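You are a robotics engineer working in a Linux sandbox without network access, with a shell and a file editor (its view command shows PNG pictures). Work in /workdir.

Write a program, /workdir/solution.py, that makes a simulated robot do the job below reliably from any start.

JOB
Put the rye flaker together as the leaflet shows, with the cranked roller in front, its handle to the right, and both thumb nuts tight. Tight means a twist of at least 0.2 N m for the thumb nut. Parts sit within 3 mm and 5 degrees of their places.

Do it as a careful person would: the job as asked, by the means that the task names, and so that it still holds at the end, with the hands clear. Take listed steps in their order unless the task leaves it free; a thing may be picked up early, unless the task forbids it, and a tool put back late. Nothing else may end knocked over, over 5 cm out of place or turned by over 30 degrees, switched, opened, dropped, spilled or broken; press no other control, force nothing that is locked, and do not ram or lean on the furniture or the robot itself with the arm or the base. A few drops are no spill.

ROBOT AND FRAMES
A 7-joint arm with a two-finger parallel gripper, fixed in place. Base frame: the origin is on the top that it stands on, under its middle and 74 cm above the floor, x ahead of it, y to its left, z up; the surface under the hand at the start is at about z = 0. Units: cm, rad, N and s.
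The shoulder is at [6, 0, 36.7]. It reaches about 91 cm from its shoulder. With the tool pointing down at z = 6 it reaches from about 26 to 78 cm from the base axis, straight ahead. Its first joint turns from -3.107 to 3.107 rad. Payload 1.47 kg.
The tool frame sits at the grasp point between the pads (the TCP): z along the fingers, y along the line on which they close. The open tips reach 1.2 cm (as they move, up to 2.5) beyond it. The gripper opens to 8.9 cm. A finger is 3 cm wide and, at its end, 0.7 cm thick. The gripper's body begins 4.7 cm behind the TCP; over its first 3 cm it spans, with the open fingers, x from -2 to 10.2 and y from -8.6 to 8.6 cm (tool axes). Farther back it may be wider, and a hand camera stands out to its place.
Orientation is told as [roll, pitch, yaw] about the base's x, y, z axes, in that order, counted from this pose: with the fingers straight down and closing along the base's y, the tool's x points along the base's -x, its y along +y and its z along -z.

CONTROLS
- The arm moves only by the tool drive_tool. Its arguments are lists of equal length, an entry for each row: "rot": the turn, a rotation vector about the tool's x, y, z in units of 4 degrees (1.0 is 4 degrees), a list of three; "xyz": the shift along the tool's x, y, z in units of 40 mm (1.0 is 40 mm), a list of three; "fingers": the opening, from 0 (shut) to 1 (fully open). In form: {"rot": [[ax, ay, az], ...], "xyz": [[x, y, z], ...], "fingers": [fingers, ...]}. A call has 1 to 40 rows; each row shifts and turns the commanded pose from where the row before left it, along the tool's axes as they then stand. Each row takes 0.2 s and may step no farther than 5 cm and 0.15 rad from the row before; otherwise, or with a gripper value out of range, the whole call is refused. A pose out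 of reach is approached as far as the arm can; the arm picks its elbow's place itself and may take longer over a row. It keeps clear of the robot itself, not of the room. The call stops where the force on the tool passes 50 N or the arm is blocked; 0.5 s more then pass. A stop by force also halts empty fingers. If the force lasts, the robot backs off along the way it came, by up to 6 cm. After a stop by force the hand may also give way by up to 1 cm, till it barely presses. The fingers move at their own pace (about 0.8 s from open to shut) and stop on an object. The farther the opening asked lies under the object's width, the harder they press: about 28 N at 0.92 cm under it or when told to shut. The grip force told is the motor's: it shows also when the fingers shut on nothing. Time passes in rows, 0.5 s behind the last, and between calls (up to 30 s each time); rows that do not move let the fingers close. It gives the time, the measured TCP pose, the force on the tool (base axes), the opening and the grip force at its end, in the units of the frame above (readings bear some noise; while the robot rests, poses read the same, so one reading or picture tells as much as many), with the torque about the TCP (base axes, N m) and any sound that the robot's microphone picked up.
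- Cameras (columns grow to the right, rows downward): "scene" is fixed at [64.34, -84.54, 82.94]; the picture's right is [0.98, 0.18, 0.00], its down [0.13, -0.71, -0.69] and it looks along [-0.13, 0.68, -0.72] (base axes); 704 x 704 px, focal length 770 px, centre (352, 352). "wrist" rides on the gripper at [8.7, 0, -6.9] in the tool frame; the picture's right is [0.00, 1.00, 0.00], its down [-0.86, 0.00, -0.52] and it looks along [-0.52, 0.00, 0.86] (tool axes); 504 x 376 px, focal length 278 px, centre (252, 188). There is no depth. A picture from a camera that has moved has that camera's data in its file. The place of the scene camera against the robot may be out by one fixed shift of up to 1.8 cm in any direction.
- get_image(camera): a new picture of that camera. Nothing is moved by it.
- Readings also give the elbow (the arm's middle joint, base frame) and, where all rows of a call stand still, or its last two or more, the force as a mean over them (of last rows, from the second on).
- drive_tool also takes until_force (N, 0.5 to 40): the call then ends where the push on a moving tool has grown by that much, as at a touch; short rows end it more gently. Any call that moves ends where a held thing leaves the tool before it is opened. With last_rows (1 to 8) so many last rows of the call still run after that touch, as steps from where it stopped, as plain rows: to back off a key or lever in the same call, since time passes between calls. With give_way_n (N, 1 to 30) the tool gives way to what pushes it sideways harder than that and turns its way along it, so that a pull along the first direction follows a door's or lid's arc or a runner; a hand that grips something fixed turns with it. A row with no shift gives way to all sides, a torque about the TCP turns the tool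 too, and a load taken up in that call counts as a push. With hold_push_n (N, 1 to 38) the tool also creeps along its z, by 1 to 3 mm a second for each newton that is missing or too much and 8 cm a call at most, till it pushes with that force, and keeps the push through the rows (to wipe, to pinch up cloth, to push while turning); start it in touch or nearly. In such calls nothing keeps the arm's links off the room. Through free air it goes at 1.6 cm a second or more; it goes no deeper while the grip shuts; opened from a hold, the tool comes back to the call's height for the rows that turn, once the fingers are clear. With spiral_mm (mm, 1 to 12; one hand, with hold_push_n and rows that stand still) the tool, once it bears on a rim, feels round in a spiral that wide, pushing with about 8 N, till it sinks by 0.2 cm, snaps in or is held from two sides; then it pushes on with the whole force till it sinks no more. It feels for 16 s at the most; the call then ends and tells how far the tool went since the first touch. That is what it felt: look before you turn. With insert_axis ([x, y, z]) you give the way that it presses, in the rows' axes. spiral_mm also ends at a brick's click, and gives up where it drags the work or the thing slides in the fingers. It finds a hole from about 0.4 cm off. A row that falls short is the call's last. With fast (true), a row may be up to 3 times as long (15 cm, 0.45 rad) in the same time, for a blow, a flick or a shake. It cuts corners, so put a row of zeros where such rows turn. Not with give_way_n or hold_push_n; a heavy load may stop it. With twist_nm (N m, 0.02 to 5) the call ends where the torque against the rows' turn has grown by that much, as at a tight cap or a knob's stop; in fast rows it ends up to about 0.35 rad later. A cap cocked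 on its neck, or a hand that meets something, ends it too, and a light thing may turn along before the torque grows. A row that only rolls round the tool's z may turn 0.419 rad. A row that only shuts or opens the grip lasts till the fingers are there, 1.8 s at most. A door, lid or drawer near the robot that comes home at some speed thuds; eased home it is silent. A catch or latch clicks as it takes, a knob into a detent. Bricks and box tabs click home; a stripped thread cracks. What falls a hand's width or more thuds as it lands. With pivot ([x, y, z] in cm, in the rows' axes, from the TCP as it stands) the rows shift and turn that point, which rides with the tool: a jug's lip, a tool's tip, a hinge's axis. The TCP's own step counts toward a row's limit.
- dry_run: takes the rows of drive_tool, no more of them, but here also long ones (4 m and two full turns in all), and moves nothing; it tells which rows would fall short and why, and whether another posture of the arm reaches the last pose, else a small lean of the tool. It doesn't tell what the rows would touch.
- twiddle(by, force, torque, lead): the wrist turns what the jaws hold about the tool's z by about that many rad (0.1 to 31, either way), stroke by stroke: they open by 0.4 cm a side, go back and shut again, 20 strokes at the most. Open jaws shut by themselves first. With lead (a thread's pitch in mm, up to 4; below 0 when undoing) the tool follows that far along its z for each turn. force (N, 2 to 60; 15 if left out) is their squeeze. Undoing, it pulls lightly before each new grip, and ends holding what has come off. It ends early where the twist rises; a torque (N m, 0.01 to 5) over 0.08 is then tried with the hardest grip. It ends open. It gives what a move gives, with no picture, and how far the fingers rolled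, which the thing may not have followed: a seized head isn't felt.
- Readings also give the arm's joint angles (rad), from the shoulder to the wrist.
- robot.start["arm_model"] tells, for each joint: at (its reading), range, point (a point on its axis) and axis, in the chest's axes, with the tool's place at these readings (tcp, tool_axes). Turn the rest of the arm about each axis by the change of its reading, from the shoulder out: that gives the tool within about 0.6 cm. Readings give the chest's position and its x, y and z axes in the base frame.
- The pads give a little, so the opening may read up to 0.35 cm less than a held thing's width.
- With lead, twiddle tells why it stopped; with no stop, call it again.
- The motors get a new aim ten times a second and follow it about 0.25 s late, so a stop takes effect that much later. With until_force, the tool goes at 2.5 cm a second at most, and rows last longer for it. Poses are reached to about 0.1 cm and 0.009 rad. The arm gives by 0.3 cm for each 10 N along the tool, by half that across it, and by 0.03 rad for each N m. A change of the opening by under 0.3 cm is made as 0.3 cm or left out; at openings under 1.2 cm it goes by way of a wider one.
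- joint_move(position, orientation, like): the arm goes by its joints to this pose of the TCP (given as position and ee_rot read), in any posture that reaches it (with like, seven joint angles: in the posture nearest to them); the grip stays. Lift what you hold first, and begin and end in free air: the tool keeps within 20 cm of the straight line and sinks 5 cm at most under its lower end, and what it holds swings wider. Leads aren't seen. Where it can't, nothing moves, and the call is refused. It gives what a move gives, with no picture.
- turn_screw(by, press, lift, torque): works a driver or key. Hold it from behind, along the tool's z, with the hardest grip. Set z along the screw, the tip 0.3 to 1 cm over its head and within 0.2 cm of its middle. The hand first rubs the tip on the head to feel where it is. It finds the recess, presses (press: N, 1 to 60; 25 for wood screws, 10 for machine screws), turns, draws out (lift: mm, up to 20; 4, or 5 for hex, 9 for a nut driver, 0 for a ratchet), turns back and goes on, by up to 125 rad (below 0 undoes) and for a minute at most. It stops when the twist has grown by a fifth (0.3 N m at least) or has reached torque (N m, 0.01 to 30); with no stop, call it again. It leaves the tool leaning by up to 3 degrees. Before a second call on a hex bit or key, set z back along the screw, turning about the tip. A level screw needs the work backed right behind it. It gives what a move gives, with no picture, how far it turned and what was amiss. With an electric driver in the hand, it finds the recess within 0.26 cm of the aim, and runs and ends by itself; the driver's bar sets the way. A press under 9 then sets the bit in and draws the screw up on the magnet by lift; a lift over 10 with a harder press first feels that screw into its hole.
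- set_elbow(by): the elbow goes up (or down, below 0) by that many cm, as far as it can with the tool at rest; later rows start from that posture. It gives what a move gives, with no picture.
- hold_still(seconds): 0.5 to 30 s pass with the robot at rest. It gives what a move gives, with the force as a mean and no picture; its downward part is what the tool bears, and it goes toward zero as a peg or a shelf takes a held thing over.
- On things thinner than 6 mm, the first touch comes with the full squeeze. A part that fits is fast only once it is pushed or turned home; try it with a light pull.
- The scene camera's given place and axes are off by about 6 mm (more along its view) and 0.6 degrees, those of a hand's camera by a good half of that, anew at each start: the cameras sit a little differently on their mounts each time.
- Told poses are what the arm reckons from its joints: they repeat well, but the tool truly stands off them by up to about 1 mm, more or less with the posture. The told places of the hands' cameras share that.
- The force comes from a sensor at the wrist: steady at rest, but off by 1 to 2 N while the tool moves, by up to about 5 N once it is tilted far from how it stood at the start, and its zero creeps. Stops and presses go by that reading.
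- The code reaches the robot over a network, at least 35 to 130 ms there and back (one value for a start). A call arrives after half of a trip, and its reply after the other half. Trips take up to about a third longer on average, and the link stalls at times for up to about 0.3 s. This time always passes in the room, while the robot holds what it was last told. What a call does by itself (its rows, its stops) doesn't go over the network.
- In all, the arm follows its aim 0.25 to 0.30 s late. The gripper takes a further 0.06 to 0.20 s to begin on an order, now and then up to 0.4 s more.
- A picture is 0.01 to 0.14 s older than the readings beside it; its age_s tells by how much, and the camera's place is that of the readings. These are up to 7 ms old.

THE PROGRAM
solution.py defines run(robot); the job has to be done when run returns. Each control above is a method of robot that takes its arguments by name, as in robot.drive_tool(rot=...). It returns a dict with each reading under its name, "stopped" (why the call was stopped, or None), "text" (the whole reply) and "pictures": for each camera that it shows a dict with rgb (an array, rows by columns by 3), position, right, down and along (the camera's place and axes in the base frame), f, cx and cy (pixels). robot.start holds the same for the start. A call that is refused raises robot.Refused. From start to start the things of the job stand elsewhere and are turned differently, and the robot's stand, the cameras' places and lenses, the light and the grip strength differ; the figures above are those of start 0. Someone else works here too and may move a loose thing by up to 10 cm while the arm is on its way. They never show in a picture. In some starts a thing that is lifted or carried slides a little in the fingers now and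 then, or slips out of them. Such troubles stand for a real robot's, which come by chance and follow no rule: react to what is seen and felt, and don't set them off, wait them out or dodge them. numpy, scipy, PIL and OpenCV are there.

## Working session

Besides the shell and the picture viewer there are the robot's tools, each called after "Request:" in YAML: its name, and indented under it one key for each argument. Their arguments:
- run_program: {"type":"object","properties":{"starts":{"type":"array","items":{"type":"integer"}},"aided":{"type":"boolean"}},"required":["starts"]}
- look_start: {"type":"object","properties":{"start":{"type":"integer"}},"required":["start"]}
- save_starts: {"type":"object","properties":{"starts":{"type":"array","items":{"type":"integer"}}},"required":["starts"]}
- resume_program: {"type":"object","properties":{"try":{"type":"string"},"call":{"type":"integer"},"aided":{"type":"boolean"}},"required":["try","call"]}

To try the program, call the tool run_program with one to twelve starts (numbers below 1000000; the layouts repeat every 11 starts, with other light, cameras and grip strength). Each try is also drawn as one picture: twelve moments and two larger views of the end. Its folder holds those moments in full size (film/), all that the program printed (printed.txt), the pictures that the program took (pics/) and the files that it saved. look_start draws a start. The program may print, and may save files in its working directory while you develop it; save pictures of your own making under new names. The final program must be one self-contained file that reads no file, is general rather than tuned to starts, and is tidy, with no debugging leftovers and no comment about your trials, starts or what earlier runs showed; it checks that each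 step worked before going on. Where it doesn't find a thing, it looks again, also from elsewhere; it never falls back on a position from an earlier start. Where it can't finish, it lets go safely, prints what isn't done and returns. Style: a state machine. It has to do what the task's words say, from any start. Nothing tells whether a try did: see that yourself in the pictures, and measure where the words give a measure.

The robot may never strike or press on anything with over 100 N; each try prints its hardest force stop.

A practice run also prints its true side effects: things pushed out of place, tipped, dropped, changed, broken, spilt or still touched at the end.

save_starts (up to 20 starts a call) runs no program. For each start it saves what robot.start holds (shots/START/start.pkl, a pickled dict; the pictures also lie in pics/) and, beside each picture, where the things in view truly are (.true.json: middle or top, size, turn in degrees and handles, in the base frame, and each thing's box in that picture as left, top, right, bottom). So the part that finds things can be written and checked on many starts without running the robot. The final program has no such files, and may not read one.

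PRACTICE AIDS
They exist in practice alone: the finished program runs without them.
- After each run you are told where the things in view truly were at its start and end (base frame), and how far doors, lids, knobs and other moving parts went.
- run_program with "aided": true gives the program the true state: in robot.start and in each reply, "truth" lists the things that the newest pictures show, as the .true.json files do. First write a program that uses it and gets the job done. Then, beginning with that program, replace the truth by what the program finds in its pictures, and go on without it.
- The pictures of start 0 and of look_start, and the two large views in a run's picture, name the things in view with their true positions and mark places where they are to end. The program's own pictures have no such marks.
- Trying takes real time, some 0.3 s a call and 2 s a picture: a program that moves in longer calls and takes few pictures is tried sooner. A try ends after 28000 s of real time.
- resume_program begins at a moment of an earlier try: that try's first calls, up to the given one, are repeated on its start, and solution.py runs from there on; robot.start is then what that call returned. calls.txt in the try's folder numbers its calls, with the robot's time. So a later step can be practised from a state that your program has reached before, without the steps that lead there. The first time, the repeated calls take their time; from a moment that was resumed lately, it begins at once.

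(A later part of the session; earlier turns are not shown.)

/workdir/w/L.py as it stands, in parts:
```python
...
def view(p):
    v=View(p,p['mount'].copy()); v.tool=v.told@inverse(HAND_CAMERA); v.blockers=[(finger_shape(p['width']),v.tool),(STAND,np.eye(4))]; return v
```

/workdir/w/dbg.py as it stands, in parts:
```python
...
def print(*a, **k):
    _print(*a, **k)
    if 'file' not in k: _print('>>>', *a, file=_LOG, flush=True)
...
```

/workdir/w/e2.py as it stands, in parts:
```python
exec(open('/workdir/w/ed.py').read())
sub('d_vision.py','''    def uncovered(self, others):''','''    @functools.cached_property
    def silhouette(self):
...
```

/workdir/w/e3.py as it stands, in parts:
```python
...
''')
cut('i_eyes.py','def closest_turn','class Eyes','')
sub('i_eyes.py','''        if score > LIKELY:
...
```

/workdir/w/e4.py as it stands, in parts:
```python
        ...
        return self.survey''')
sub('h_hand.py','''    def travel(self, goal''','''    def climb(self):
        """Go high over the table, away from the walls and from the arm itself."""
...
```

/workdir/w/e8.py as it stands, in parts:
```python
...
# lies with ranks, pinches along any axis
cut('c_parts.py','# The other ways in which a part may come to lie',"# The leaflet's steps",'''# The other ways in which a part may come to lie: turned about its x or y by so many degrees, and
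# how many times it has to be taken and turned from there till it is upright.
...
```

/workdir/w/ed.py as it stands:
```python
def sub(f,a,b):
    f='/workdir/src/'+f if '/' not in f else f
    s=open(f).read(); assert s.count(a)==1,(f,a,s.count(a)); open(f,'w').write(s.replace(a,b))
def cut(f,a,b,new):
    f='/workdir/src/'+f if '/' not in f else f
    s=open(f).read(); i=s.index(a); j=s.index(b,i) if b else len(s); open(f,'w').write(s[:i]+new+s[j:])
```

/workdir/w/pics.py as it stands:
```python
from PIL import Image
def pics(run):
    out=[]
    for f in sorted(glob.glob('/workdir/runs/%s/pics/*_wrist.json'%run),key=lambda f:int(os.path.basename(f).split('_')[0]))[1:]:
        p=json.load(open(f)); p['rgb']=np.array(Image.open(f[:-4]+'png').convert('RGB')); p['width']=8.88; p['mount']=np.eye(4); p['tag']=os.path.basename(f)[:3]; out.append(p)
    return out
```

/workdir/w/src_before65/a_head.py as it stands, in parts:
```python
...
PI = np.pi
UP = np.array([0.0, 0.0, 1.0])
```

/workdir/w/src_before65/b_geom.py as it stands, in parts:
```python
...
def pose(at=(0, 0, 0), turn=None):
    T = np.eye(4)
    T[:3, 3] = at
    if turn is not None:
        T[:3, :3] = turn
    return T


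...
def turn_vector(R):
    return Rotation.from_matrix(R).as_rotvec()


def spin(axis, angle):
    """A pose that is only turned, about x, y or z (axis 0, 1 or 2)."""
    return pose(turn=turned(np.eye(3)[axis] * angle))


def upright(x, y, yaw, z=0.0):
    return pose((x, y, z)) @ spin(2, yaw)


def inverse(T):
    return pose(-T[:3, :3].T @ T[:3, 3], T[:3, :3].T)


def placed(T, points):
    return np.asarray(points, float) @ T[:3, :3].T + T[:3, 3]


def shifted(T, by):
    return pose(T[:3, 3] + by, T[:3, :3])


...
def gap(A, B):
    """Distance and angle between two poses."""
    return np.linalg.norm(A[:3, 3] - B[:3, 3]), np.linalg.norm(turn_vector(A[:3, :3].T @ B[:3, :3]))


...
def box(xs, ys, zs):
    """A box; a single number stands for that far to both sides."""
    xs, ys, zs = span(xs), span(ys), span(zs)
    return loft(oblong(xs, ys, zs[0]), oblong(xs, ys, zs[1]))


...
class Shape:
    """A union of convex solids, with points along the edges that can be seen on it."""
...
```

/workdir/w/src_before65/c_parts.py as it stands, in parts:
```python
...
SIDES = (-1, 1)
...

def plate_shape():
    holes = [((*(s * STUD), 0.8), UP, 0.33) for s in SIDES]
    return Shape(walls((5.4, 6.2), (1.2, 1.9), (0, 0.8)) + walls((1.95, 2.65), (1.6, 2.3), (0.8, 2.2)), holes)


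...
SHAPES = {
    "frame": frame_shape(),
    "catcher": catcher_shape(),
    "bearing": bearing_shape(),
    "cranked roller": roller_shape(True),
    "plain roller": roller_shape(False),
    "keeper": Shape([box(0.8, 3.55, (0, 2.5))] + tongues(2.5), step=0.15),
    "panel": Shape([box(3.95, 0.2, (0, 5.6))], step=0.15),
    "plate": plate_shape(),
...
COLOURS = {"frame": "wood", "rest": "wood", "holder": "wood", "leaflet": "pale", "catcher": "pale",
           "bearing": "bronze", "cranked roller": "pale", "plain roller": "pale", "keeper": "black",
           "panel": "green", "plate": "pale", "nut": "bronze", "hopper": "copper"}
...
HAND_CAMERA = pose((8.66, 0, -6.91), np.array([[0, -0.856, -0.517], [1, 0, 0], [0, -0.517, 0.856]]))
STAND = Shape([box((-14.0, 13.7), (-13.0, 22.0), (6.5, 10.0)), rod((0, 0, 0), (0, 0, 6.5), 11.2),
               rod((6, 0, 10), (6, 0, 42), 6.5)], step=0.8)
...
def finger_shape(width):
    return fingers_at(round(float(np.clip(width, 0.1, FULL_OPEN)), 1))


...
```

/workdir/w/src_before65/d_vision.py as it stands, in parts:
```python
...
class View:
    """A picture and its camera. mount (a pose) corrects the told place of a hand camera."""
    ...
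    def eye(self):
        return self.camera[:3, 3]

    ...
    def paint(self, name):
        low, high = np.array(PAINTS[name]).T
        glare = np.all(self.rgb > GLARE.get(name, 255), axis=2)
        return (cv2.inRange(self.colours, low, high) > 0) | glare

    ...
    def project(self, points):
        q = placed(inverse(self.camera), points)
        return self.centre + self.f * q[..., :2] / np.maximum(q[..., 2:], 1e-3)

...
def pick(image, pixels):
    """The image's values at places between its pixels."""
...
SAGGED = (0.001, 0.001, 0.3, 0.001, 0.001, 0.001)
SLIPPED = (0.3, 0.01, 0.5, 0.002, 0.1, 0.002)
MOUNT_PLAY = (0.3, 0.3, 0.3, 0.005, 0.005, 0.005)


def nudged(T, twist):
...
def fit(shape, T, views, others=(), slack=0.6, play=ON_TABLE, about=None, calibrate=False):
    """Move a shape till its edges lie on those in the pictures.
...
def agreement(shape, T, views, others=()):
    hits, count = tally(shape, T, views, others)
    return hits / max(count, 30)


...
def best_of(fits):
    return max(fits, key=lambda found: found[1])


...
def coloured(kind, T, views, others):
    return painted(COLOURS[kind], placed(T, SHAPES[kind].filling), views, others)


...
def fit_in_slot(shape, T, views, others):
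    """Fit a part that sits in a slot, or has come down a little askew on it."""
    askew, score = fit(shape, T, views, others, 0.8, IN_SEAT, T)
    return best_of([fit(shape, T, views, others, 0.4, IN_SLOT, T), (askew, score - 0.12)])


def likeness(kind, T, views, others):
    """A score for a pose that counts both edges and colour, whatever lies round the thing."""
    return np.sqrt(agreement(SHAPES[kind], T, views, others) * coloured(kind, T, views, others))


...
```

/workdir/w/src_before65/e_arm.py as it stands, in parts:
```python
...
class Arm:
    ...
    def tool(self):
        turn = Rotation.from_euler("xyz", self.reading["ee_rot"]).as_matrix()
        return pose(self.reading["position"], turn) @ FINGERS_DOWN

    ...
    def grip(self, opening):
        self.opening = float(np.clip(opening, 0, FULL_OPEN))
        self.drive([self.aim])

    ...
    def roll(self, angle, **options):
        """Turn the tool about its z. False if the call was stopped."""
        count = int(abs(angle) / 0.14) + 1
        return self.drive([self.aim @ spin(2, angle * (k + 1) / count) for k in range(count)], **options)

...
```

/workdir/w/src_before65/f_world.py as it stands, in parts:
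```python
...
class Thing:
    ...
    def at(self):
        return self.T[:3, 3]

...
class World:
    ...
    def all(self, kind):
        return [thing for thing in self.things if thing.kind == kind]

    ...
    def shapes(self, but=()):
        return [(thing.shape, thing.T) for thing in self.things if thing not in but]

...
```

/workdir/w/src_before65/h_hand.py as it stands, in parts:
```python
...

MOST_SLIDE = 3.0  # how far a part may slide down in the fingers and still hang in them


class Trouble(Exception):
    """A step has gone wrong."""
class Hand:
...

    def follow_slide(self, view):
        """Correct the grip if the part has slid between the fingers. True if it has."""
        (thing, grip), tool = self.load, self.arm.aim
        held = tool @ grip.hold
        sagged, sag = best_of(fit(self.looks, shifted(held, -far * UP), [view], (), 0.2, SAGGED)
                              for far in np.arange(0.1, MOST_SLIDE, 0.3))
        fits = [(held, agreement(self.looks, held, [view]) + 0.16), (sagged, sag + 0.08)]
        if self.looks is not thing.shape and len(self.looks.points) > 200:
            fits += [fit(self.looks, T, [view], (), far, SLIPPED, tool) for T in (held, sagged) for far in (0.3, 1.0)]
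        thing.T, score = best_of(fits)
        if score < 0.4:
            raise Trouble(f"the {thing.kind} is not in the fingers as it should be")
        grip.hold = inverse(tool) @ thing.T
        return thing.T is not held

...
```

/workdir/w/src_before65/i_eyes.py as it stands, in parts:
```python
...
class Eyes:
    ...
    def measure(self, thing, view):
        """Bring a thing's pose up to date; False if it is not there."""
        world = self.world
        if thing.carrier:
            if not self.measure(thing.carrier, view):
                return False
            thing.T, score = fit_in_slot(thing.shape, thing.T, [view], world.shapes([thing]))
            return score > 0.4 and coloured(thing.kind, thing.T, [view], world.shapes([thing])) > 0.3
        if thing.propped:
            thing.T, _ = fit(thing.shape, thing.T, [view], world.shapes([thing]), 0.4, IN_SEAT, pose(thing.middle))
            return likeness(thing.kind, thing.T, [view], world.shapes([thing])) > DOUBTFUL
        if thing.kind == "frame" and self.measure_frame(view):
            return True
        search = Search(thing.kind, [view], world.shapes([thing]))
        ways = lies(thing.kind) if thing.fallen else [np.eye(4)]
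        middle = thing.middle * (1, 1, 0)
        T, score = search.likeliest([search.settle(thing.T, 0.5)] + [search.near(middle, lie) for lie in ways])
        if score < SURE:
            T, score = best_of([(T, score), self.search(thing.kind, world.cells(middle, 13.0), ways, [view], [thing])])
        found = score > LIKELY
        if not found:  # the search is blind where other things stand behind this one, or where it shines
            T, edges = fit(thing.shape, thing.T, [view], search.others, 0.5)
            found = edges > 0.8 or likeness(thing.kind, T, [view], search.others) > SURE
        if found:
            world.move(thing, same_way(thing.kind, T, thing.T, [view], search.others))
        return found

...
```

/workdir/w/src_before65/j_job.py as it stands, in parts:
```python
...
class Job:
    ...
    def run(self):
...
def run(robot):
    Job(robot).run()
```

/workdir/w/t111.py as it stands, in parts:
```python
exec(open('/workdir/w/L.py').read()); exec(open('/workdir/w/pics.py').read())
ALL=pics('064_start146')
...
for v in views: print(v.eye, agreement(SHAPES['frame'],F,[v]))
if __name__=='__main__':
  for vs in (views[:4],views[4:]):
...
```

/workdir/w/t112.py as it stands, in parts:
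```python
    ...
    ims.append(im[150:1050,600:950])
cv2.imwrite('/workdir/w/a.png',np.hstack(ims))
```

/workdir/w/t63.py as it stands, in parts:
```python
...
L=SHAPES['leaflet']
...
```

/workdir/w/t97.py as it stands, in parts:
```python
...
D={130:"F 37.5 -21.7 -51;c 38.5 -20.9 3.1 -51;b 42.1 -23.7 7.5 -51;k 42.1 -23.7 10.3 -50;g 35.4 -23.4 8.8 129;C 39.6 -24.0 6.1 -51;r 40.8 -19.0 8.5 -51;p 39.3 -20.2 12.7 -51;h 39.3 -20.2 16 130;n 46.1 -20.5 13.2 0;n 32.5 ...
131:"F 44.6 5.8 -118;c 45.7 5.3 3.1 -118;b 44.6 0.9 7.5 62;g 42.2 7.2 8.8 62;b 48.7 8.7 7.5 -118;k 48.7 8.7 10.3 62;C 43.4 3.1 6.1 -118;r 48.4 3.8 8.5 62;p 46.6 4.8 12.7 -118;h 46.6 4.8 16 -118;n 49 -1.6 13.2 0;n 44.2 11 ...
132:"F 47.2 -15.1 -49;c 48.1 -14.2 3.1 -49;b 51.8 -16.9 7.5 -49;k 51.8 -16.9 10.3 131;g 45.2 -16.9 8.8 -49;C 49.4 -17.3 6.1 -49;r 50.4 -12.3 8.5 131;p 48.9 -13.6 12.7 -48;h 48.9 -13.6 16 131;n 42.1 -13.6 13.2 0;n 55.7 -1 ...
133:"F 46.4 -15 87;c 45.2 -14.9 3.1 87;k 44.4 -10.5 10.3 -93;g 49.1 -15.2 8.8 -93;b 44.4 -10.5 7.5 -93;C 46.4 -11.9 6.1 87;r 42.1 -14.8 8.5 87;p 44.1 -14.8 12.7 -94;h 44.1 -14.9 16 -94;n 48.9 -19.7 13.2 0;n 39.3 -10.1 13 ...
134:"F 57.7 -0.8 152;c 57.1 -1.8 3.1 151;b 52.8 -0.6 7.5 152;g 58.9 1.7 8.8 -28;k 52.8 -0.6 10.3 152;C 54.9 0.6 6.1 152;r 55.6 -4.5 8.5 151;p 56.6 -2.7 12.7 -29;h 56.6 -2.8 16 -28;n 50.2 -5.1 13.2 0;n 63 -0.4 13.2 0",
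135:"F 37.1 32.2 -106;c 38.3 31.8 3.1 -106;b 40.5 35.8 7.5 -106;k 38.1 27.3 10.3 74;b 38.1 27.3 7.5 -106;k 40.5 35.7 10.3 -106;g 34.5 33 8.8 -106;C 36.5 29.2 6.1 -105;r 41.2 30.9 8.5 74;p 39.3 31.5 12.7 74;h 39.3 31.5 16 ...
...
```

```bash
cd /workdir && cat > w/e1.py <<'E'
exec(open('/workdir/w/ed.py').read())
sub('d_vision.py','''def likeness(kind''','''def along_slot(T, view, others):
    """A panel's pose in the holder, moved till its ends lie where the picture has them."""
    def merit(x):
        U = T @ pose((x, 0, 0))
        return agreement(PANEL_ENDS, U, [view], others) + coloured("panel", U, [view], others) - 0.01 * abs(x)

    return T @ pose((max(np.arange(-4, 4, 0.1), key=merit), 0, 0))


def edge_on(T, view, tool):
    """The pose of a panel that is held by its faces, if it has slid or turned from T; otherwise T.

    The camera has it edge-on, so only three corners tell: where the green begins, changes its shade and ends.
    """
    green = view.paint("green")
    above, below = np.roll(green, 3, axis=0), np.roll(green, -3, axis=0)
    slope = np.linalg.norm(np.gradient(view.tones, axis=0), axis=2)
    signs = [slope / (slope + 0.04) * where for where in (below & ~above, below & above, above & ~below)]
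    corners = placed(inverse(tool) @ T, [(s * 3.95, 0, z) for s in SIDES for z in (0, 5.6)])
    shifts = np.mgrid[-1.5:1.51:0.06, 0:1, -0.6:MOST_SLIDE:0.06].reshape(3, -1).T
    tried = []
    for angle in np.radians(np.arange(-60, 60.1, 0.5)):
        points = placed(tool, placed(spin(1, angle), corners) + shifts[:, None])
        pixels, each = view.project(points), np.arange(len(shifts))
        shown = pixels[..., 1].argmin(1), np.linalg.norm(points - view.eye, axis=2).argmin(1), pixels[..., 1].argmax(1)
        merit = sum(pick(sign, pixels[each, corner]) for sign, corner in zip(signs, shown))
        merit -= np.abs(shifts) @ (0.2, 0, 0.08) + 0.3 * abs(angle)
        tried.append((tool @ pose(shifts[merit.argmax()]) @ spin(1, angle) @ inverse(tool) @ T, merit.max()))
    found, merit = best_of(tried)
    LAST[:] = found, merit
    far, angle = gap(found, T)
    return found if merit > 1.0 and (far > 0.2 or angle > 0.025) else T
LAST=[]

def likeness(kind''')
sub('c_parts.py','''def plate_shape():''','''def panel_shape(ends=0):
    """With so many more points on each short edge: seen edge-on, only these tell where it stands along its length."""
    shape = Shape([box(3.95, 0.2, (0, 5.6))], step=0.15)
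    more = [(s * 3.95, y, z) for s in SIDES for z in (0, 5.6) for y in np.linspace(-0.08, 0.08, ends)]
    shape.points = np.vstack([shape.points, *more])
    shape.tangents = np.vstack([shape.tangents, *[(0, 1, 0)] * len(more)])
    return shape


def plate_shape():''')
sub('c_parts.py','''Shape([box(3.95, 0.2, (0, 5.6))], step=0.15),''','''panel_shape(),''')
sub('c_parts.py','''}

COLOURS''','''}
PANEL_ENDS = panel_shape(25)

COLOURS''')
sub('h_hand.py','''MOST_SLIDE = 3.0  # how far a part may slide down in the fingers and still hang in them


''','''
''')
sub('d_vision.py','''MOUNT_PLAY = (0.3, 0.3, 0.3, 0.005, 0.005, 0.005)
''','''MOUNT_PLAY = (0.3, 0.3, 0.3, 0.005, 0.005, 0.005)
MOST_SLIDE = 3.0  # how far a part may slide down in the fingers and still hang in them
''')
E
python3 w/e1.py && cat > w/t113.py <<'E'
exec(open('/workdir/w/L.py').read()); exec(open('/workdir/w/pics.py').read())
FR={}
for l in open('/workdir/w/t97.py'):
    if ':"F ' in l:
        s=int(l.split(':"F')[0][-3:]); FR[s%11]=list(map(float,l.split(':"F')[1].split(';')[0].split()))
def prepare(run):
    ALL=pics(run); x,y,a=FR[int(run.split('start')[1])%11]; F=upright(x,y,np.radians(a))@pose((0,2.25,0)); mount=np.eye(4); vs=[]
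    for p in ALL:
        v=View(p,mount); v.tool=v.told@inverse(HAND_CAMERA); v.blockers=[(finger_shape(8.88),v.tool),(STAND,np.eye(4))]; v.tag=p['tag']; vs.append(v)
    cal=[v for v in vs[:30] if abs(np.linalg.norm(v.eye-F[:3,3]-7*UP)-22)<1.5][:4]
    for slack in (2.0,1.5,1.0,.6,.3): F,s=fit(SHAPES['frame'],F,cal,slack=slack,calibrate=True)
    return vs,F,s
if __name__=='__main__':
  for s in map(int,sys.argv[1:]):
    vs,F,sc=prepare('064_start%d'%s); print(s,'cal %.2f'%sc,vs[0].mount[:3,3]); hold=None; out=[]
    for i,v in enumerate(vs):
        g=v.paint('green')[:,240:265].sum(1)>=3
        if g[150:215].mean()>.8 and not g[262:275].all() or (g[300:315].all() and v.paint('black')[300:315,225:235].mean()>.5):
            if 6<v.tool[2,3]<8 or hold is None:
                y=v.tool[:3,1]; ahead=v.tool[:3,2]; at=v.tool[:3,3]+ahead*(v.tool[2,3]-4.9)/-ahead[2]
                T=upright(at[0],at[1],np.arctan2(y[1],y[0])-PI/2,0.5); hold=inverse(v.tool)@T
            T=v.tool@hold; t0=time.time(); U=edge_on(T,v,v.tool); D=inverse(T)@LAST[0]
            mid=placed(D,(0,0,4.9))-(0,0,4.9)
            print('  ',v.tag,'z %.1f tilt %d'%(v.tool[2,3],np.degrees(np.arccos(min(1,-v.tool[2,2])))),'merit %.2f'%LAST[1],'foot',D[:3,3],'top',mid,'turn %.1f'%np.degrees(turn_vector(D[:3,:3])[1]),'CHANGED' if U is not T else '','%.1fs'%(time.time()-t0))
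E
nproc; for s in 141 142 143 144 145 146 147 148 149 150 151; do python3 w/t113.py $s > w/o$s.txt 2>&1 & done; wait; cat w/o14?.txt w/o15[01].txt
```

```text
2
141 cal 0.90 [-0.21  0.12  0.16]
   287 z 14.0 tilt 0 merit 1.54 foot [ 0.47 -0.   -0.53] top [ 0.25 -0.   -0.53] turn -2.5 CHANGED 1.5s
   291 z 11.0 tilt 0 merit 0.86 foot [2.49 0.   1.03] top [1.26 0.   0.87] turn -14.5  1.6s
   295 z 7.0 tilt 0 merit 1.42 foot [ 0.46 -0.   -0.41] top [ 0.25 -0.   -0.42] turn -2.5 CHANGED 1.6s
   301 z 21.9 tilt 0 merit 2.08 foot [-0.   -0.   -0.12] top [-0.05 -0.   -0.12] turn -0.5  1.6s
   303 z 19.3 tilt 0 merit 2.00 foot [-0.   -0.   -0.12] top [-0.05 -0.   -0.12] turn -0.5  1.7s
   313 z 19.5 tilt 0 merit 1.20 foot [-0.68 -0.   -0.08] top [-0.17 -0.   -0.11] turn 6.0 CHANGED 1.6s
   316 z 14.0 tilt 0 merit 0.62 foot [-0.87 -0.   -2.86] top [-1.17 -0.   -2.87] turn -3.5  1.7s
   319 z 11.0 tilt 0 merit 0.96 foot [-3.97  0.    0.75] top [-0.92 -0.   -0.31] turn 38.5  1.6s
   323 z 7.0 tilt 0 merit 1.04 foot [ 0.35  0.   -0.42] top [ 0.22  0.   -0.42] turn -1.5 CHANGED 1.5s
   330 z 21.9 tilt 0 merit 1.85 foot [-0.    0.   -0.06] top [-0.05  0.   -0.06] turn -0.5  1.6s
   332 z 19.2 tilt 0 merit 1.91 foot [ 0.11  0.   -0.18] top [ 0.03  0.   -0.18] turn -1.0 CHANGED 1.4s
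   338 z 19.4 tilt 0 merit 1.17 foot [-0.21 -0.    0.19] top [-0.55 -0.    0.18] turn -4.0 CHANGED 1.5s
143 cal 0.87 [ 0.07 -0.04  0.27]
   367 z 14.0 tilt 0 merit 1.51 foot [ 0.06 -0.   -0.12] top [ 0.01 -0.   -0.12] turn -0.5  1.7s
   370 z 11.1 tilt 0 merit 1.01 foot [0.73 0.   0.36] top [0.86 0.   0.36] turn 1.5 CHANGED 1.6s
   375 z 7.0 tilt 0 merit 1.60 foot [ 0.07  0.   -0.06] top [ 0.15  0.   -0.06] turn 1.0  1.6s
   381 z 21.9 tilt 0 merit 1.85 foot [ 0.12  0.   -0.12] top [ 0.07  0.   -0.12] turn -0.5  1.6s
   383 z 19.3 tilt 0 merit 1.88 foot [ 0.12  0.   -0.12] top [ 0.07  0.   -0.12] turn -0.5  1.7s
   389 z 19.5 tilt 0 merit 0.95 foot [-0.73 -0.    0.22] top [-0.18 -0.    0.19] turn 6.5  1.5s
   394 z 14.1 tilt 0 merit 0.96 foot [-2.49 -0.    0.57] top [-0.38 -0.    0.1 ] turn 25.5  1.6s
   397 z 11.0 tilt 0 merit 0.93 foot [-0.32  0.02 -2.82] top [-0.49  0.02 -2.82] turn -2.0  1.7s
   401 z 6.9 tilt 0 merit 1.67 foot [-0.05 -0.   -0.06] top [ 0.03 -0.   -0.06] turn 1.0  1.6s
   407 z 21.8 tilt 0 merit 1.77 foot [-0.   -0.   -0.12] top [-0.05 -0.   -0.12] turn -0.5  1.5s
   409 z 19.2 tilt 0 merit 1.92 foot [-0.   -0.   -0.12] top [-0.05 -0.   -0.12] turn -0.5  1.5s
   415 z 19.4 tilt 0 merit 0.96 foot [-0.62 -0.   -0.15] top [-0.15 -0.   -0.17] turn 5.5  1.4s
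144 cal 0.87 [-0.01  0.08  0.3 ]
   331 z 14.1 tilt 0 merit 1.78 foot [ 0.12  0.   -0.18] top [ 0.21  0.   -0.18] turn 1.0 CHANGED 1.7s
   334 z 11.0 tilt 0 merit 0.96 foot [ 1.31 -0.    0.37] top [ 1.14 -0.    0.37] turn -2.0  1.5s
   338 z 7.0 tilt 0 merit 1.73 foot [ 0.18  0.   -0.12] top [ 0.23  0.   -0.12] turn 0.5 CHANGED 1.7s
   344 z 21.8 tilt 0 merit 2.15 foot [ 0.18  0.   -0.12] top [ 0.13  0.   -0.12] turn -0.5 CHANGED 1.6s
   346 z 19.2 tilt 0 merit 2.25 foot [ 0.18  0.   -0.12] top [ 0.13  0.   -0.12] turn -0.5 CHANGED 1.7s
   355 z 19.5 tilt 0 merit 1.01 foot [-0.94 -0.    0.41] top [-0.04 -0.    0.33] turn 10.5 CHANGED 1.6s
   358 z 14.0 tilt 0 merit 1.05 foot [-2.03 -0.    0.21] top [-0.35  0.   -0.09] turn 20.0 CHANGED 1.6s
   361 z 11.1 tilt 0 merit 1.23 foot [-0.94 -0.    0.2 ] top [-1.36 -0.    0.19] turn -5.0 CHANGED 1.6s
   365 z 7.1 tilt 0 merit 1.67 foot [ 0.12 -0.   -0.06] top [ 0.17 -0.   -0.06] turn 0.5  1.6s
   372 z 21.9 tilt 0 merit 1.92 foot [ 0.13 -0.   -0.12] top [ 0.21 -0.   -0.12] turn 1.0  1.5s
   374 z 19.3 tilt 0 merit 1.86 foot [ 0.13 -0.   -0.12] top [ 0.21 -0.   -0.12] turn 1.0  1.5s
   386 z 19.6 tilt 0 merit 0.99 foot [-0.52 -0.   -0.05] top [-0.22 -0.   -0.06] turn 3.5  3.6s
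145 cal 0.79 [ 0.25 -0.16 -0.08]
   275 z 14.0 tilt 0 merit 2.10 foot [-0. -0.  0.] top [-0.09 -0.    0.  ] turn -1.0  2.2s
   279 z 11.0 tilt 0 merit 1.07 foot [ 3.04 -0.    1.15] top [ 1.53 -0.    0.91] turn -18.0 CHANGED 1.6s
   283 z 6.9 tilt 0 merit 1.66 foot [ 0.   -0.   -0.06] top [ 0.05 -0.   -0.06] turn 0.5  1.5s
   289 z 21.8 tilt 0 merit 1.60 foot [ 0.   -0.   -0.06] top [ 0.05 -0.   -0.06] turn 0.5  1.6s
   291 z 19.1 tilt 0 merit 1.23 foot [ 0.3 -0.  -0.3] top [ 0.25 -0.   -0.3 ] turn -0.5 CHANGED 1.7s
   300 z 19.5 tilt 0 merit 0.80 foot [ 0.28 -0.   -0.77] top [ 0.07 -0.   -0.78] turn -2.5  1.6s
   303 z 14.0 tilt 0 merit 0.56 foot [-1.77 -0.01 -1.07] top [-0.42 -0.01 -1.26] turn 16.0  1.6s
   306 z 11.0 tilt 0 merit 1.01 foot [-2.6  -0.   -0.33] top [ 0.52 -0.01 -1.45] turn 39.5 CHANGED 1.5s
   310 z 7.0 tilt 0 merit 1.66 foot [-0.05 -0.    0.  ] top [ 0.03 -0.    0.  ] turn 1.0  1.5s
   317 z 21.8 tilt 0 merit 1.51 foot [ 0.06  0.   -0.12] top [ 0.11  0.   -0.12] turn 0.5  1.6s
   319 z 19.2 tilt 0 merit 1.45 foot [ 0.01  0.   -0.06] top [ 0.09  0.   -0.06] turn 1.0  1.5s
   325 z 19.5 tilt 0 merit 1.29 foot [-0.68 -0.    0.61] top [-0.89 -0.    0.6 ] turn -2.5 CHANGED 1.5s
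148 cal 0.80 [ 0.05 -0.03 -0.74]
   350 z 14.1 tilt 0 merit 1.90 foot [ 0.06  0.   -0.24] top [ 0.02  0.   -0.24] turn -0.5 CHANGED 1.6s
   353 z 11.0 tilt 0 merit 1.00 foot [ 0.84 -0.    0.55] top [ 0.97 -0.    0.55] turn 1.5 CHANGED 1.5s
   357 z 7.0 tilt 0 merit 1.84 foot [ 0.06 -0.   -0.06] top [ 0.01 -0.   -0.06] turn -0.5  1.6s
   364 z 21.8 tilt 0 merit 1.60 foot [0.06 0.   0.  ] top [0.11 0.   0.  ] turn 0.5  1.6s
   366 z 19.1 tilt 0 merit 1.37 foot [ 0.18 -0.   -0.06] top [ 0.18 -0.   -0.06] turn -0.0  1.7s
   372 z 19.4 tilt 0 merit 0.91 foot [ 0.23 -0.   -0.6 ] top [ 0.06 -0.   -0.6 ] turn -2.0  1.6s
   375 z 14.0 tilt 0 merit 0.69 foot [-2.12 -0.   -0.22] top [-0.6  -0.   -0.46] turn 18.0  1.6s
   378 z 11.0 tilt 0 merit 0.76 foot [-1.15 -0.   -2.97] top [-0.64 -0.   -2.99] turn 6.0  1.5s
   382 z 7.1 tilt 0 merit 1.78 foot [ 0.18 -0.   -0.18] top [ 0.09 -0.   -0.18] turn -1.0 CHANGED 1.5s
   389 z 21.9 tilt 0 merit 1.64 foot [0. 0. 0.] top [0.05 0.   0.  ] turn 0.5  1.5s
   391 z 19.3 tilt 0 merit 1.68 foot [ 0.06 -0.   -0.06] top [ 0.11 -0.   -0.06] turn 0.5  1.4s
   399 z 19.6 tilt 0 merit 0.93 foot [-0.29 -0.   -0.6 ] top [-0.21 -0.   -0.6 ] turn 1.0  3.5s
149 cal 0.82 [ 0.06  0.05 -0.06]
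   339 z 14.0 tilt 0 merit 1.79 foot [-0.    0.   -0.06] top [-0.04  0.   -0.06] turn -0.5  1.6s
   342 z 10.9 tilt 0 merit 0.95 foot [ 2.88 -0.    1.1 ] top [ 1.57 -0.    0.92] turn -15.5  1.6s
   346 z 7.0 tilt 0 merit 1.74 foot [-0.05  0.   -0.06] top [ 0.03  0.   -0.06] turn 1.0  1.6s
   353 z 21.9 tilt 0 merit 1.64 foot [ 0.06  0.   -0.18] top [ 0.02  0.   -0.18] turn -0.5  1.7s
   355 z 19.2 tilt 0 merit 1.64 foot [ 0.06  0.   -0.18] top [ 0.02  0.   -0.18] turn -0.5  1.8s
   361 z 19.5 tilt 0 merit 1.09 foot [-0.69 -0.    0.02] top [-0.26 -0.    0.  ] turn 5.0 CHANGED 1.5s
   365 z 13.9 tilt 0 merit 0.91 foot [-2.23 -0.    0.45] top [-0.55 -0.    0.15] turn 20.0  1.6s
   368 z 11.0 tilt 0 merit 0.85 foot [-1.2   0.   -2.96] top [-0.65  0.   -2.99] turn 6.5  1.7s
   372 z 6.9 tilt 0 merit 1.52 foot [ 0.01  0.   -0.06] top [ 0.09  0.   -0.06] turn 1.0  1.6s
   378 z 21.8 tilt 0 merit 1.63 foot [ 0.12  0.   -0.18] top [ 0.07  0.   -0.18] turn -0.5 CHANGED 1.6s
   380 z 19.2 tilt 0 merit 1.84 foot [ 0.23  0.   -0.24] top [ 0.15  0.   -0.24] turn -1.0 CHANGED 1.5s
   387 z 19.5 tilt 0 merit 0.89 foot [-0.39 -0.    0.32] top [-0.05 -0.    0.3 ] turn 4.0  1.5s
151 cal 0.86 [ 0.28  0.44 -0.82]
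   329 z 13.9 tilt 0 merit 1.85 foot [ 0.06  0.   -0.12] top [ 0.06  0.   -0.12] turn 0.0  1.6s
   332 z 10.9 tilt 0 merit 1.06 foot [ 2.54 -0.    0.96] top [ 1.39 -0.    0.83] turn -13.5 CHANGED 1.6s
   336 z 7.0 tilt 0 merit 1.93 foot [ 0.06 -0.    0.12] top [ 0.11 -0.    0.12] turn 0.5  1.5s
   342 z 21.8 tilt 0 merit 2.12 foot [ 0.13  0.   -0.12] top [ 0.21  0.   -0.12] turn 1.0  1.6s
   344 z 19.2 tilt 0 merit 2.18 foot [ 0.19  0.   -0.18] top [ 0.27  0.   -0.18] turn 1.0 CHANGED 1.7s
   353 z 19.5 tilt 0 merit 0.87 foot [ 0.36  0.01 -1.44] top [ 0.36  0.01 -1.44] turn -0.0  1.6s
   357 z 13.9 tilt 0 merit 0.71 foot [-1.04  0.01 -2.27] top [-1.38  0.01 -2.28] turn -4.0  1.6s
   360 z 11.0 tilt 0 merit 0.95 foot [-0.07  0.02 -2.93] top [-0.28  0.02 -2.94] turn -2.5  1.7s
   364 z 6.9 tilt 0 merit 2.03 foot [ 0.12  0.   -0.18] top [ 0.07  0.   -0.18] turn -0.5 CHANGED 1.5s
   371 z 21.7 tilt 0 merit 1.75 foot [ 0.13  0.   -0.18] top [ 0.17  0.   -0.18] turn 0.5 CHANGED 1.5s
   373 z 19.1 tilt 0 merit 1.78 foot [-0.05  0.   -0.06] top [ 0.08  0.   -0.06] turn 1.5 CHANGED 1.5s
   382 z 19.4 tilt 0 merit 0.95 foot [-0.22 -0.    0.5 ] top [-0.61 -0.    0.48] turn -4.5  1.4s
```

```bash
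cd /workdir && sed -i 's/        if g\[150:215\].mean()>.8 and not g\[262:275\].all() or (g\[300:315\].all() and v.paint(.black.)\[300:315,225:235\].mean()>.5):/        if (g[150:215].mean()>.5 or g[300:315].all()) and v.paint("black")[222:240,236:241].mean()>.5 and v.paint("black")[222:240,262:267].mean()>.5 and not v.paint("table")[222:290,245:258].mean()>.3 and g.sum()>40 and not 19.33<v.tool[2,3]<19.58:/' w/t113.py && grep -n "g.sum" w/t113.py | cut -c1-60; for s in 142 147 150; do python3 w/t113.py $s; done & python3 w/t113.py 146 > w/o146.txt; wait; cat w/o146.txt
cat > w/t114.py <<'E'
exec(open('/workdir/w/L.py').read()); exec(open('/workdir/w/pics.py').read())
ims=[]
for a in sys.argv[1:]:
    s,tag=a.split(':'); rgb=np.array(Image.open('/workdir/runs/064_start%s/pics/%s_wrist.png'%(s,tag)).convert('RGB'))
    im=cv2.resize(rgb[100:336,232:272,::-1],None,fx=4,fy=4,interpolation=cv2.INTER_CUBIC); im=np.uint8(255*(im/255.)**.6)
    cv2.putText(im,a,(5,20),0,.6,(0,255,255),2); ims.append(im)
cv2.imwrite('/workdir/w/a.png',np.hstack(ims))
E
python3 w/t114.py 145:283 145:289 145:291 141:295 141:301 141:323 141:332 149:378 149:380 151:373
```

```text
18:        if (g[150:215].mean()>.5 or g[300:315].all()) and
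142 cal 0.86 [0.11 0.03 0.37]
   309 z 6.9 tilt 0 merit 1.82 foot [ 0.06  0.   -0.12] top [ 0.06  0.   -0.12] turn 0.0  0.3s
   315 z 21.8 tilt 0 merit 1.99 foot [ 0.07  0.   -0.12] top [ 0.15  0.   -0.12] turn 1.0  0.3s
   317 z 19.2 tilt 0 merit 2.04 foot [ 0.06  0.   -0.12] top [ 0.06  0.   -0.12] turn 0.0  0.3s
   337 z 7.0 tilt 0 merit 1.73 foot [-0.17 -0.    0.  ] top [-0.04 -0.    0.  ] turn 1.5 CHANGED 0.3s
   343 z 21.8 tilt 0 merit 2.10 foot [ 0.01  0.   -0.12] top [ 0.09  0.   -0.12] turn 1.0  0.3s
   346 z 19.2 tilt 0 merit 2.07 foot [ 0.01  0.   -0.12] top [ 0.09  0.   -0.12] turn 1.0  0.3s
147 cal 0.86 [ 0.    0.11 -1.14]
   342 z 7.0 tilt 0 merit 2.18 foot [ 0.12  0.   -0.06] top [ 0.07  0.   -0.06] turn -0.5  0.3s
   349 z 21.7 tilt 0 merit 1.76 foot [ 0.12  0.   -0.06] top [ 0.07  0.   -0.06] turn -0.5  0.3s
   351 z 19.3 tilt 0 merit 2.06 foot [ 0.18  0.   -0.12] top [ 0.13  0.   -0.12] turn -0.5 CHANGED 0.3s
   368 z 6.9 tilt 0 merit 1.84 foot [ 0.17  0.   -0.18] top [ 0.09  0.   -0.18] turn -1.0 CHANGED 0.3s
   374 z 21.5 tilt 0 merit 1.83 foot [ 0.12  0.   -0.18] top [ 0.07  0.   -0.18] turn -0.5 CHANGED 0.3s
   376 z 19.2 tilt 0 merit 2.04 foot [ 0.06  0.   -0.12] top [ 0.01  0.   -0.12] turn -0.5  0.3s
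150 cal 0.86 [ 0.08 -0.09 -0.36]
   406 z 7.2 tilt 10 merit 1.58 foot [ 0.75  0.   -0.53] top [ 0.58  0.   -0.53] turn -2.0 CHANGED 0.3s
   412 z 22.0 tilt 10 merit 2.11 foot [ 0.17  0.   -0.11] top [ 0.3   0.   -0.11] turn 1.5 CHANGED 0.3s
   431 z 7.3 tilt 19 merit 1.98 foot [ 0.5  0.  -0. ] top [ 0.2   0.   -0.01] turn -3.5 CHANGED 0.3s
   437 z 22.2 tilt 19 merit 1.98 foot [ 0.38  0.   -0.02] top [ 0.42  0.   -0.02] turn 0.5 CHANGED 0.3s
146 cal 0.85 [ 0.1   0.18 -0.48]
   346 z 6.9 tilt 0 merit 1.88 foot [-0.36  0.   -0.12] top [-0.41  0.   -0.12] turn -0.5 CHANGED 0.3s
   352 z 21.7 tilt 0 merit 1.84 foot [-0.3   0.   -0.18] top [-0.35  0.   -0.18] turn -0.5 CHANGED 0.3s
   359 z 21.8 tilt 0 merit 2.06 foot [-0.52 -0.    0.01] top [-0.26 -0.    0.  ] turn 3.0 CHANGED 0.3s
   361 z 19.6 tilt 0 merit 1.98 foot [-0.62 -0.    0.02] top [-0.19 -0.    0.01] turn 5.0 CHANGED 0.3s
   575 z 7.0 tilt 0 merit 1.18 foot [ 4.13 -0.   -0.41] top [ 1.79 -0.   -1.  ] turn -28.5 CHANGED 0.3s
   581 z 21.8 tilt 0 merit 1.51 foot [3.14 0.   0.05] top [ 0.91 -0.   -0.48] turn -27.0 CHANGED 0.3s
   583 z 19.2 tilt 0 merit 1.46 foot [ 3.12 -0.   -0.01] top [ 1.09 -0.   -0.45] turn -24.5 CHANGED 0.3s
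   646 z 21.8 tilt 0 merit 1.56 foot [3.35 0.   0.85] top [1.01 0.   0.26] turn -28.5 CHANGED 0.3s
   648 z 19.2 tilt 0 merit 1.33 foot [3.35 0.   0.85] top [1.01 0.   0.26] turn -28.5 CHANGED 0.3s
   708 z 12.0 tilt 0 merit 1.07 foot [-3.8   0.    1.25] top [-0.85  0.    0.26] turn 37.0 CHANGED 0.3s
   724 z 7.1 tilt 0 merit 1.02 foot [ 4.22 -0.   -0.32] top [ 1.92 -0.   -0.89] turn -28.0 CHANGED 0.3s
   730 z 21.9 tilt 0 merit 1.59 foot [3.12 0.   0.16] top [ 1.01 -0.   -0.32] turn -25.5 CHANGED 0.3s
   732 z 19.2 tilt 0 merit 1.64 foot [3.12 0.   0.16] top [ 1.01 -0.   -0.32] turn -25.5 CHANGED 0.3s
   789 z 12.1 tilt 0 merit 0.93 foot [3.49 0.   1.39] top [1.15 0.   0.8 ] turn -28.5  0.3s
   805 z 7.1 tilt 0 merit 1.37 foot [ 3.37  0.   -0.21] top [ 1.57  0.   -0.55] turn -21.5 CHANGED 0.3s
   811 z 21.9 tilt 0 merit 1.50 foot [ 3.15  0.   -0.11] top [ 1.52  0.   -0.39] turn -19.5 CHANGED 0.3s
   813 z 19.2 tilt 0 merit 1.32 foot [ 3.28 -0.    0.11] top [ 1.06  0.   -0.42] turn -27.0 CHANGED 0.3s
   866 z 21.9 tilt 0 merit 0.92 foot [-4.76 -0.    1.33] top [-1.3   0.   -0.11] turn 45.0  0.3s
   868 z 19.2 tilt 0 merit 1.10 foot [-4.31 -0.    1.25] top [-1.09 -0.    0.05] turn 41.0 CHANGED 0.3s
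   930 z 12.1 tilt 0 merit 1.02 foot [-4.77 -0.    1.03] top [-1.21  0.   -0.5 ] turn 46.5 CHANGED 0.3s
   946 z 7.0 tilt 0 merit 0.91 foot [ 1.77 -0.    0.56] top [ 0.79 -0.    0.46] turn -11.5  0.3s
   952 z 21.8 tilt 0 merit 1.47 foot [ 3.65 -0.    0.05] top [ 1.35  0.   -0.52] turn -28.0 CHANGED 0.3s
   954 z 19.1 tilt 0 merit 1.35 foot [ 3.71 -0.    0.05] top [ 1.41  0.   -0.52] turn -28.0 CHANGED 0.3s
   101 z 21.7 tilt 0 merit 1.14 foot [-5.04 -0.01  1.51] top [-1.46  0.   -0.05] turn 47.0 CHANGED 0.3s
   101 z 19.2 tilt 0 merit 1.11 foot [-4.86 -0.01  1.27] top [-1.28  0.   -0.29] turn 47.0 CHANGED 0.3s
   109 z 7.0 tilt 0 merit 0.64 foot [2.59 0.   0.78] top [1.41 0.   0.64] turn -14.0  0.3s
   109 z 21.8 tilt 0 merit 0.92 foot [6.81 0.   1.54] top [ 2.57 -0.   -0.91] turn -60.0  0.3s
   110 z 19.1 tilt 0 merit 0.86 foot [6.81 0.   1.54] top [ 2.57 -0.   -0.91] turn -60.0  0.3s
   115 z 12.0 tilt 0 merit 0.28 foot [-5.52  0.    3.17] top [-1.34  0.    0.83] turn 58.5  0.3s
```

View /workdir/w/a.png

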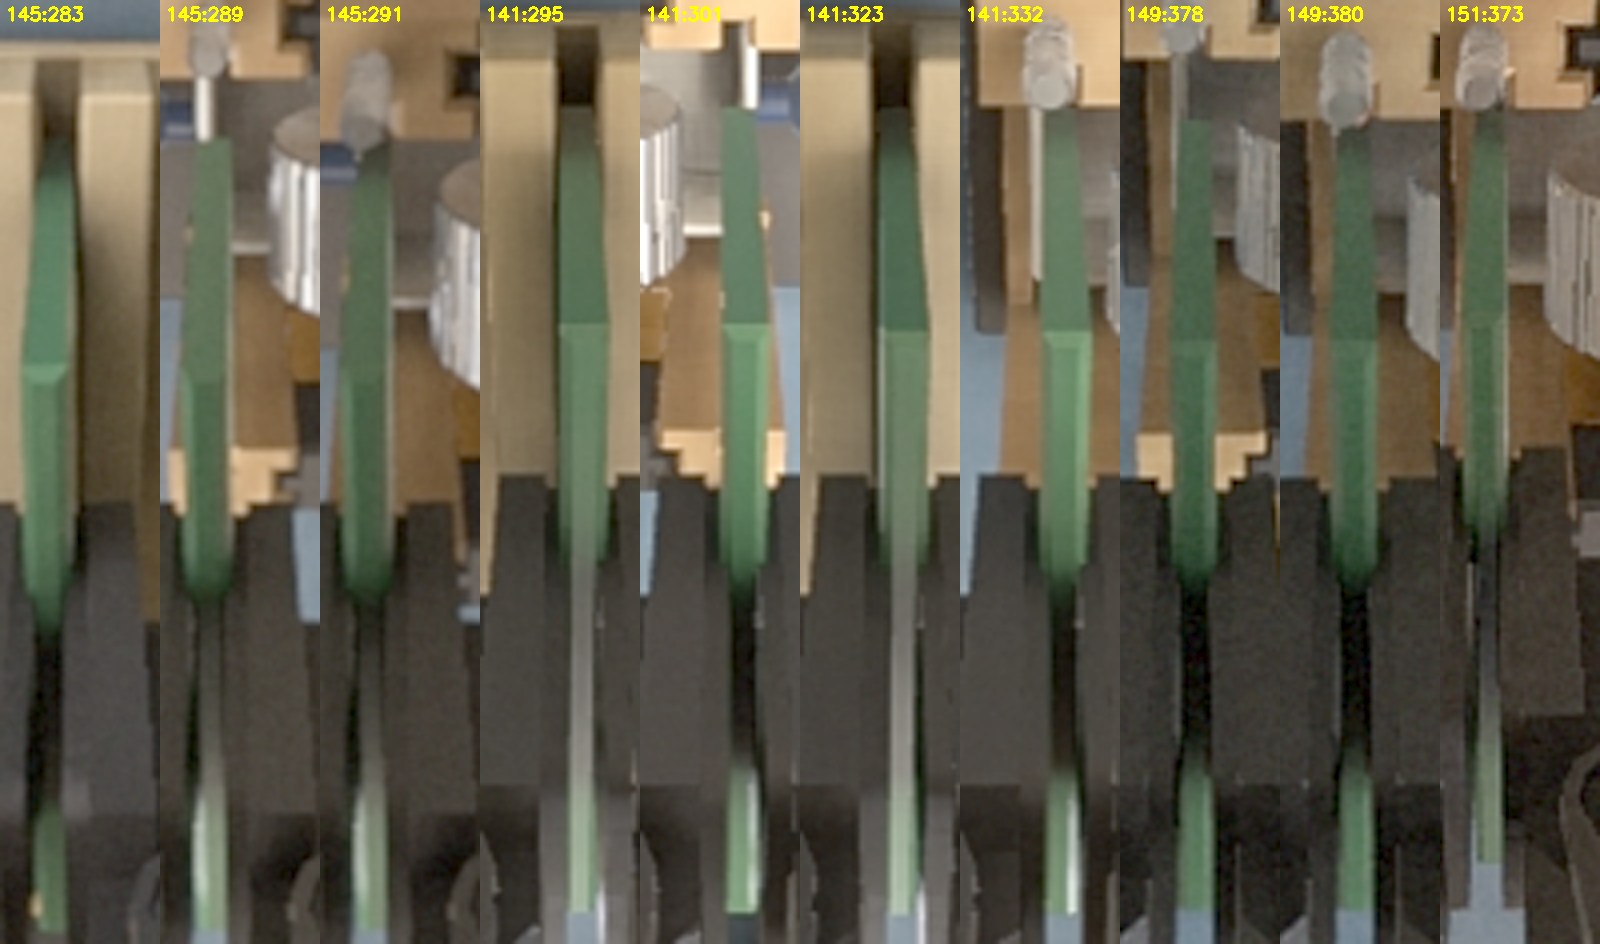

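```bash
cd /workdir && cat > w/e2.py <<'E'
exec(open('/workdir/w/ed.py').read())
cut('d_vision.py','def edge_on(','def likeness(kind','''def edge_on(T, view, tool):
    """The pose of a panel that is held by its faces, if it has clearly slid or turned from T; otherwise T.

    The camera has it edge-on, so only three corners tell: where the green begins, changes its shade and ends.
    """
    green = view.paint("green")
    above, below = np.roll(green, 3, axis=0), np.roll(green, -3, axis=0)
    slope = np.linalg.norm(np.gradient(view.tones, axis=0), axis=2)
    signs = [slope / (slope + 0.04) * where for where in (below & ~above, below & above, above & ~below)]
    corners = placed(inverse(tool) @ T, [(s * 3.95, 0, z) for s in SIDES for z in (0, 5.6)])
    shifts = np.mgrid[-1.5:1.51:0.06, 0:1, -0.6:MOST_SLIDE:0.06].reshape(3, -1).T
    slight, each, tried = np.all(np.abs(shifts) < (0.15, 1, 0.25), axis=1), np.arange(len(shifts)), [(T, 1.3)]
    for angle in np.radians(np.arange(-60, 60.1, 0.5)):
        points = placed(tool, placed(spin(1, angle), corners) + shifts[:, None])
        pixels, depths = view.project(points), np.linalg.norm(points - view.eye, axis=2)
        shown = pixels[..., 1].argmin(1), depths.argmin(1), pixels[..., 1].argmax(1)
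        merit = sum(pick(sign, pixels[each, corner]) for sign, corner in zip(signs, shown))
        merit -= np.abs(shifts) @ (0.2, 0, 0.08) + 0.3 * abs(angle)
        tried.append((tool @ pose(shifts[merit.argmax()]) @ spin(1, angle) @ inverse(tool) @ T, merit.max()))
        if abs(angle) < 0.02:
            tried.append((T, merit[slight].max() + 0.3))
    return best_of(tried)[0]


''')
cut('h_hand.py','''        sagged, sag = best_of(''','''        if score < 0.4:
            raise Trouble(f"the {thing.kind} is not in''','''        if thing.kind == "panel" and grip.width < 1:
            thing.T = edge_on(held, view, tool)
            score = agreement(thing.shape, thing.T, [view]) + 0.16
        else:
            thing.T, score = self.refit(held, view, self.looks is not thing.shape)
''')
sub('h_hand.py','''    def follow_slide(self, view):''','''    def refit(self, held, view, is_traced):
        """The held part's best pose and its score: as it was, sagged, or slipped in any way."""
        looks, tool = self.looks, self.arm.aim
        sagged, sag = best_of(fit(looks, shifted(held, -far * UP), [view], (), 0.2, SAGGED)
                              for far in np.arange(0.1, MOST_SLIDE, 0.3))
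        fits = [(held, agreement(looks, held, [view]) + 0.16), (sagged, sag + 0.08)]
        if is_traced and len(looks.points) > 200:
            fits += [fit(looks, T, [view], (), far, SLIPPED, tool) for T in (held, sagged) for far in (0.3, 1.0)]
        return best_of(fits)

    def follow_slide(self, view):''')
sub('i_eyes.py','''            thing.T, score = fit_in_slot(thing.shape, thing.T, [view], world.shapes([thing]))
            return score > 0.4 and coloured(thing.kind, thing.T, [view], world.shapes([thing])) > 0.3
''','''            others = world.shapes([thing])
            start = along_slot(thing.T, view, others) if thing.carrier.kind == "holder" else thing.T
            thing.T, score = fit_in_slot(thing.shape, start, [view], others)
            return score > 0.4 and coloured(thing.kind, thing.T, [view], others) > 0.3
''')
E
python3 w/e2.py && cat > w/t115.py <<'E'
__name__='x'
exec(open('/workdir/w/t113.py').read())
HELD={141:'295 301 303|323 330 332',142:'309 315 317|337 343 346',143:'375 381 383|401 407 409',144:'338 344 346|365 372 374',145:'283 289 291|310 317 319',146:'346 352 359 361 422 485 487 542',147:'342 349 351|368 374 376',148:'357 364 366|382 389 391',149:'346 353 355|372 378 380',151:'336 342 344|364 371 373'}
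for s in map(int,sys.argv[1:]):
    vs,F,sc=prepare('064_start%d'%s); tags=[v.tag for v in vs]
    for group in HELD[s].split('|'):
        ix=[tags.index(t) for t in group.split()]; v=vs[ix[0]]; y=v.tool[:3,1]; T=upright(*v.tool[:2,3],np.arctan2(y[1],y[0])-PI/2,0.5); hold0=hold=inverse(v.tool)@T
        r=vs[ix[0]-2]; r.blockers[0]=(finger_shape(2.4),r.tool)
        H,hs=best_of(fit(SHAPES['holder'],T@pose((0,k*2.75,-.5)),[r],[(SHAPES['panel'],T)],0.6) for k in SIDES); oth=[(SHAPES['holder'],H)]; t0=time.time()
        got=[placed(inverse(T),fit_in_slot(SHAPES['panel'],along_slot(T@pose((x,0,0)),r,oth),[r],oth)[0][:3,3])[0] for x in (0,.43,-.55,1.26,-2.5,3.3)]
        print(s,r.tag,'slot',np.array(got),'%.1fs'%((time.time()-t0)/6),end=' | ')
        for i in ix[1:]:
            v=vs[i]; v.blockers[0]=(finger_shape(.4),v.tool); T1=v.tool@hold; U=edge_on(T1,v,v.tool); hold=inverse(v.tool)@U; D=inverse(hold0)@hold
            print(v.tag,'same' if U is T1 else 'foot %s turn %.1f'%(D[:3,3],np.degrees(turn_vector(D[:3,:3])[1])),'%.2f'%agreement(SHAPES['panel'],U,[v]),end=' | ')
        print()
E
python3 w/t115.py 141 142 143 144 145 > w/o1.txt & python3 w/t115.py 146 147 148 149 151 > w/o2.txt; wait; cat w/o1.txt w/o2.txt
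```

```text
141 287 slot [0.01 0.01 0.01 0.01 0.   0.01] 0.4s | 301 same 0.88 | 303 same 0.86 | 
141 316 slot [-0.1 -0.1 -0.1 -0.1 -0.1 -0.1] 0.4s | 330 same 0.92 | 332 same 0.88 | 
142 302 slot [-0.04 -0.04 -0.04 -0.04 -0.04 -0.04] 0.4s | 315 same 0.97 | 317 same 0.96 | 
142 330 slot [-0.1  -0.1  -0.11 -0.11 -0.1  -0.1 ] 0.4s | 343 same 0.90 | 346 same 0.92 | 
143 367 slot [-0.   -0.   -0.01 -0.01 -0.   -0.  ] 0.3s | 381 same 0.91 | 383 same 0.89 | 
143 394 slot [-0.16 -0.16 -0.15 -0.15 -0.16 -0.16] 0.3s | 407 same 0.95 | 409 same 0.94 | 
144 331 slot [-0.01 -0.   -0.01 -0.01 -0.01 -0.01] 0.4s | 344 same 0.97 | 346 same 0.97 | 
144 358 slot [-0.08 -0.07 -0.07 -0.07 -0.08 -0.08] 0.4s | 372 same 0.92 | 374 same 0.92 | 
145 275 slot [-0.11  0.02  0.03  0.03 -0.11 -0.11] 0.4s | 289 same 0.72 | 291 same 0.74 | 
145 303 slot [-1.08 -0.05 -0.04 -0.04 -1.08 -0.04] 0.4s | 317 same 0.85 | 319 same 0.84 | 
146 338 slot [-0.47 -0.47 -0.46 -0.46 -0.47 -0.47] 0.4s | 352 foot [-0.3   0.   -0.18] turn -0.5 0.87 | 359 foot [-0.53 -0.    0.03] turn 3.0 0.85 | 361 foot [-0.69 -0.    0.06] turn 5.5 0.75 | 422 foot [-1.95 -0.    1.08] turn 27.5 0.87 | 485 same 0.82 | 487 same 0.82 | 542 foot [-2.38 -0.    1.16] turn 39.0 0.66 | 
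147 335 slot [0.01 0.02 0.02 0.02 0.01 0.01] 0.3s | 349 same 0.87 | 351 same 0.88 | 
147 360 slot [-0.04 -0.06 -0.05 -0.05 -0.04 -0.04] 0.3s | 374 same 0.95 | 376 same 0.85 | 
148 350 slot [-0.04 -0.05 -0.04 -0.04 -0.04 -0.04] 0.3s | 364 same 0.91 | 366 same 0.82 | 
148 375 slot [-0.04 -0.05 -0.05 -0.05 -0.04 -0.04] 0.3s | 389 same 0.91 | 391 same 0.94 | 
149 339 slot [-0.08 -0.07 -0.07 -0.07 -0.08 -0.08] 0.3s | 353 same 0.85 | 355 same 0.81 | 
149 365 slot [-0.03 -0.01 -0.06 -0.06 -0.03 -0.03] 0.4s | 378 same 0.76 | 380 same 0.73 | 
151 329 slot [-0.02 -0.03 -0.03 -0.03 -0.02 -0.02] 0.4s | 342 same 0.88 | 344 same 0.85 | 
151 357 slot [-0.06 -0.05 -0.05 -0.05 -0.06 -0.06] 0.4s | 371 same 0.87 | 373 same 0.84 | 
```

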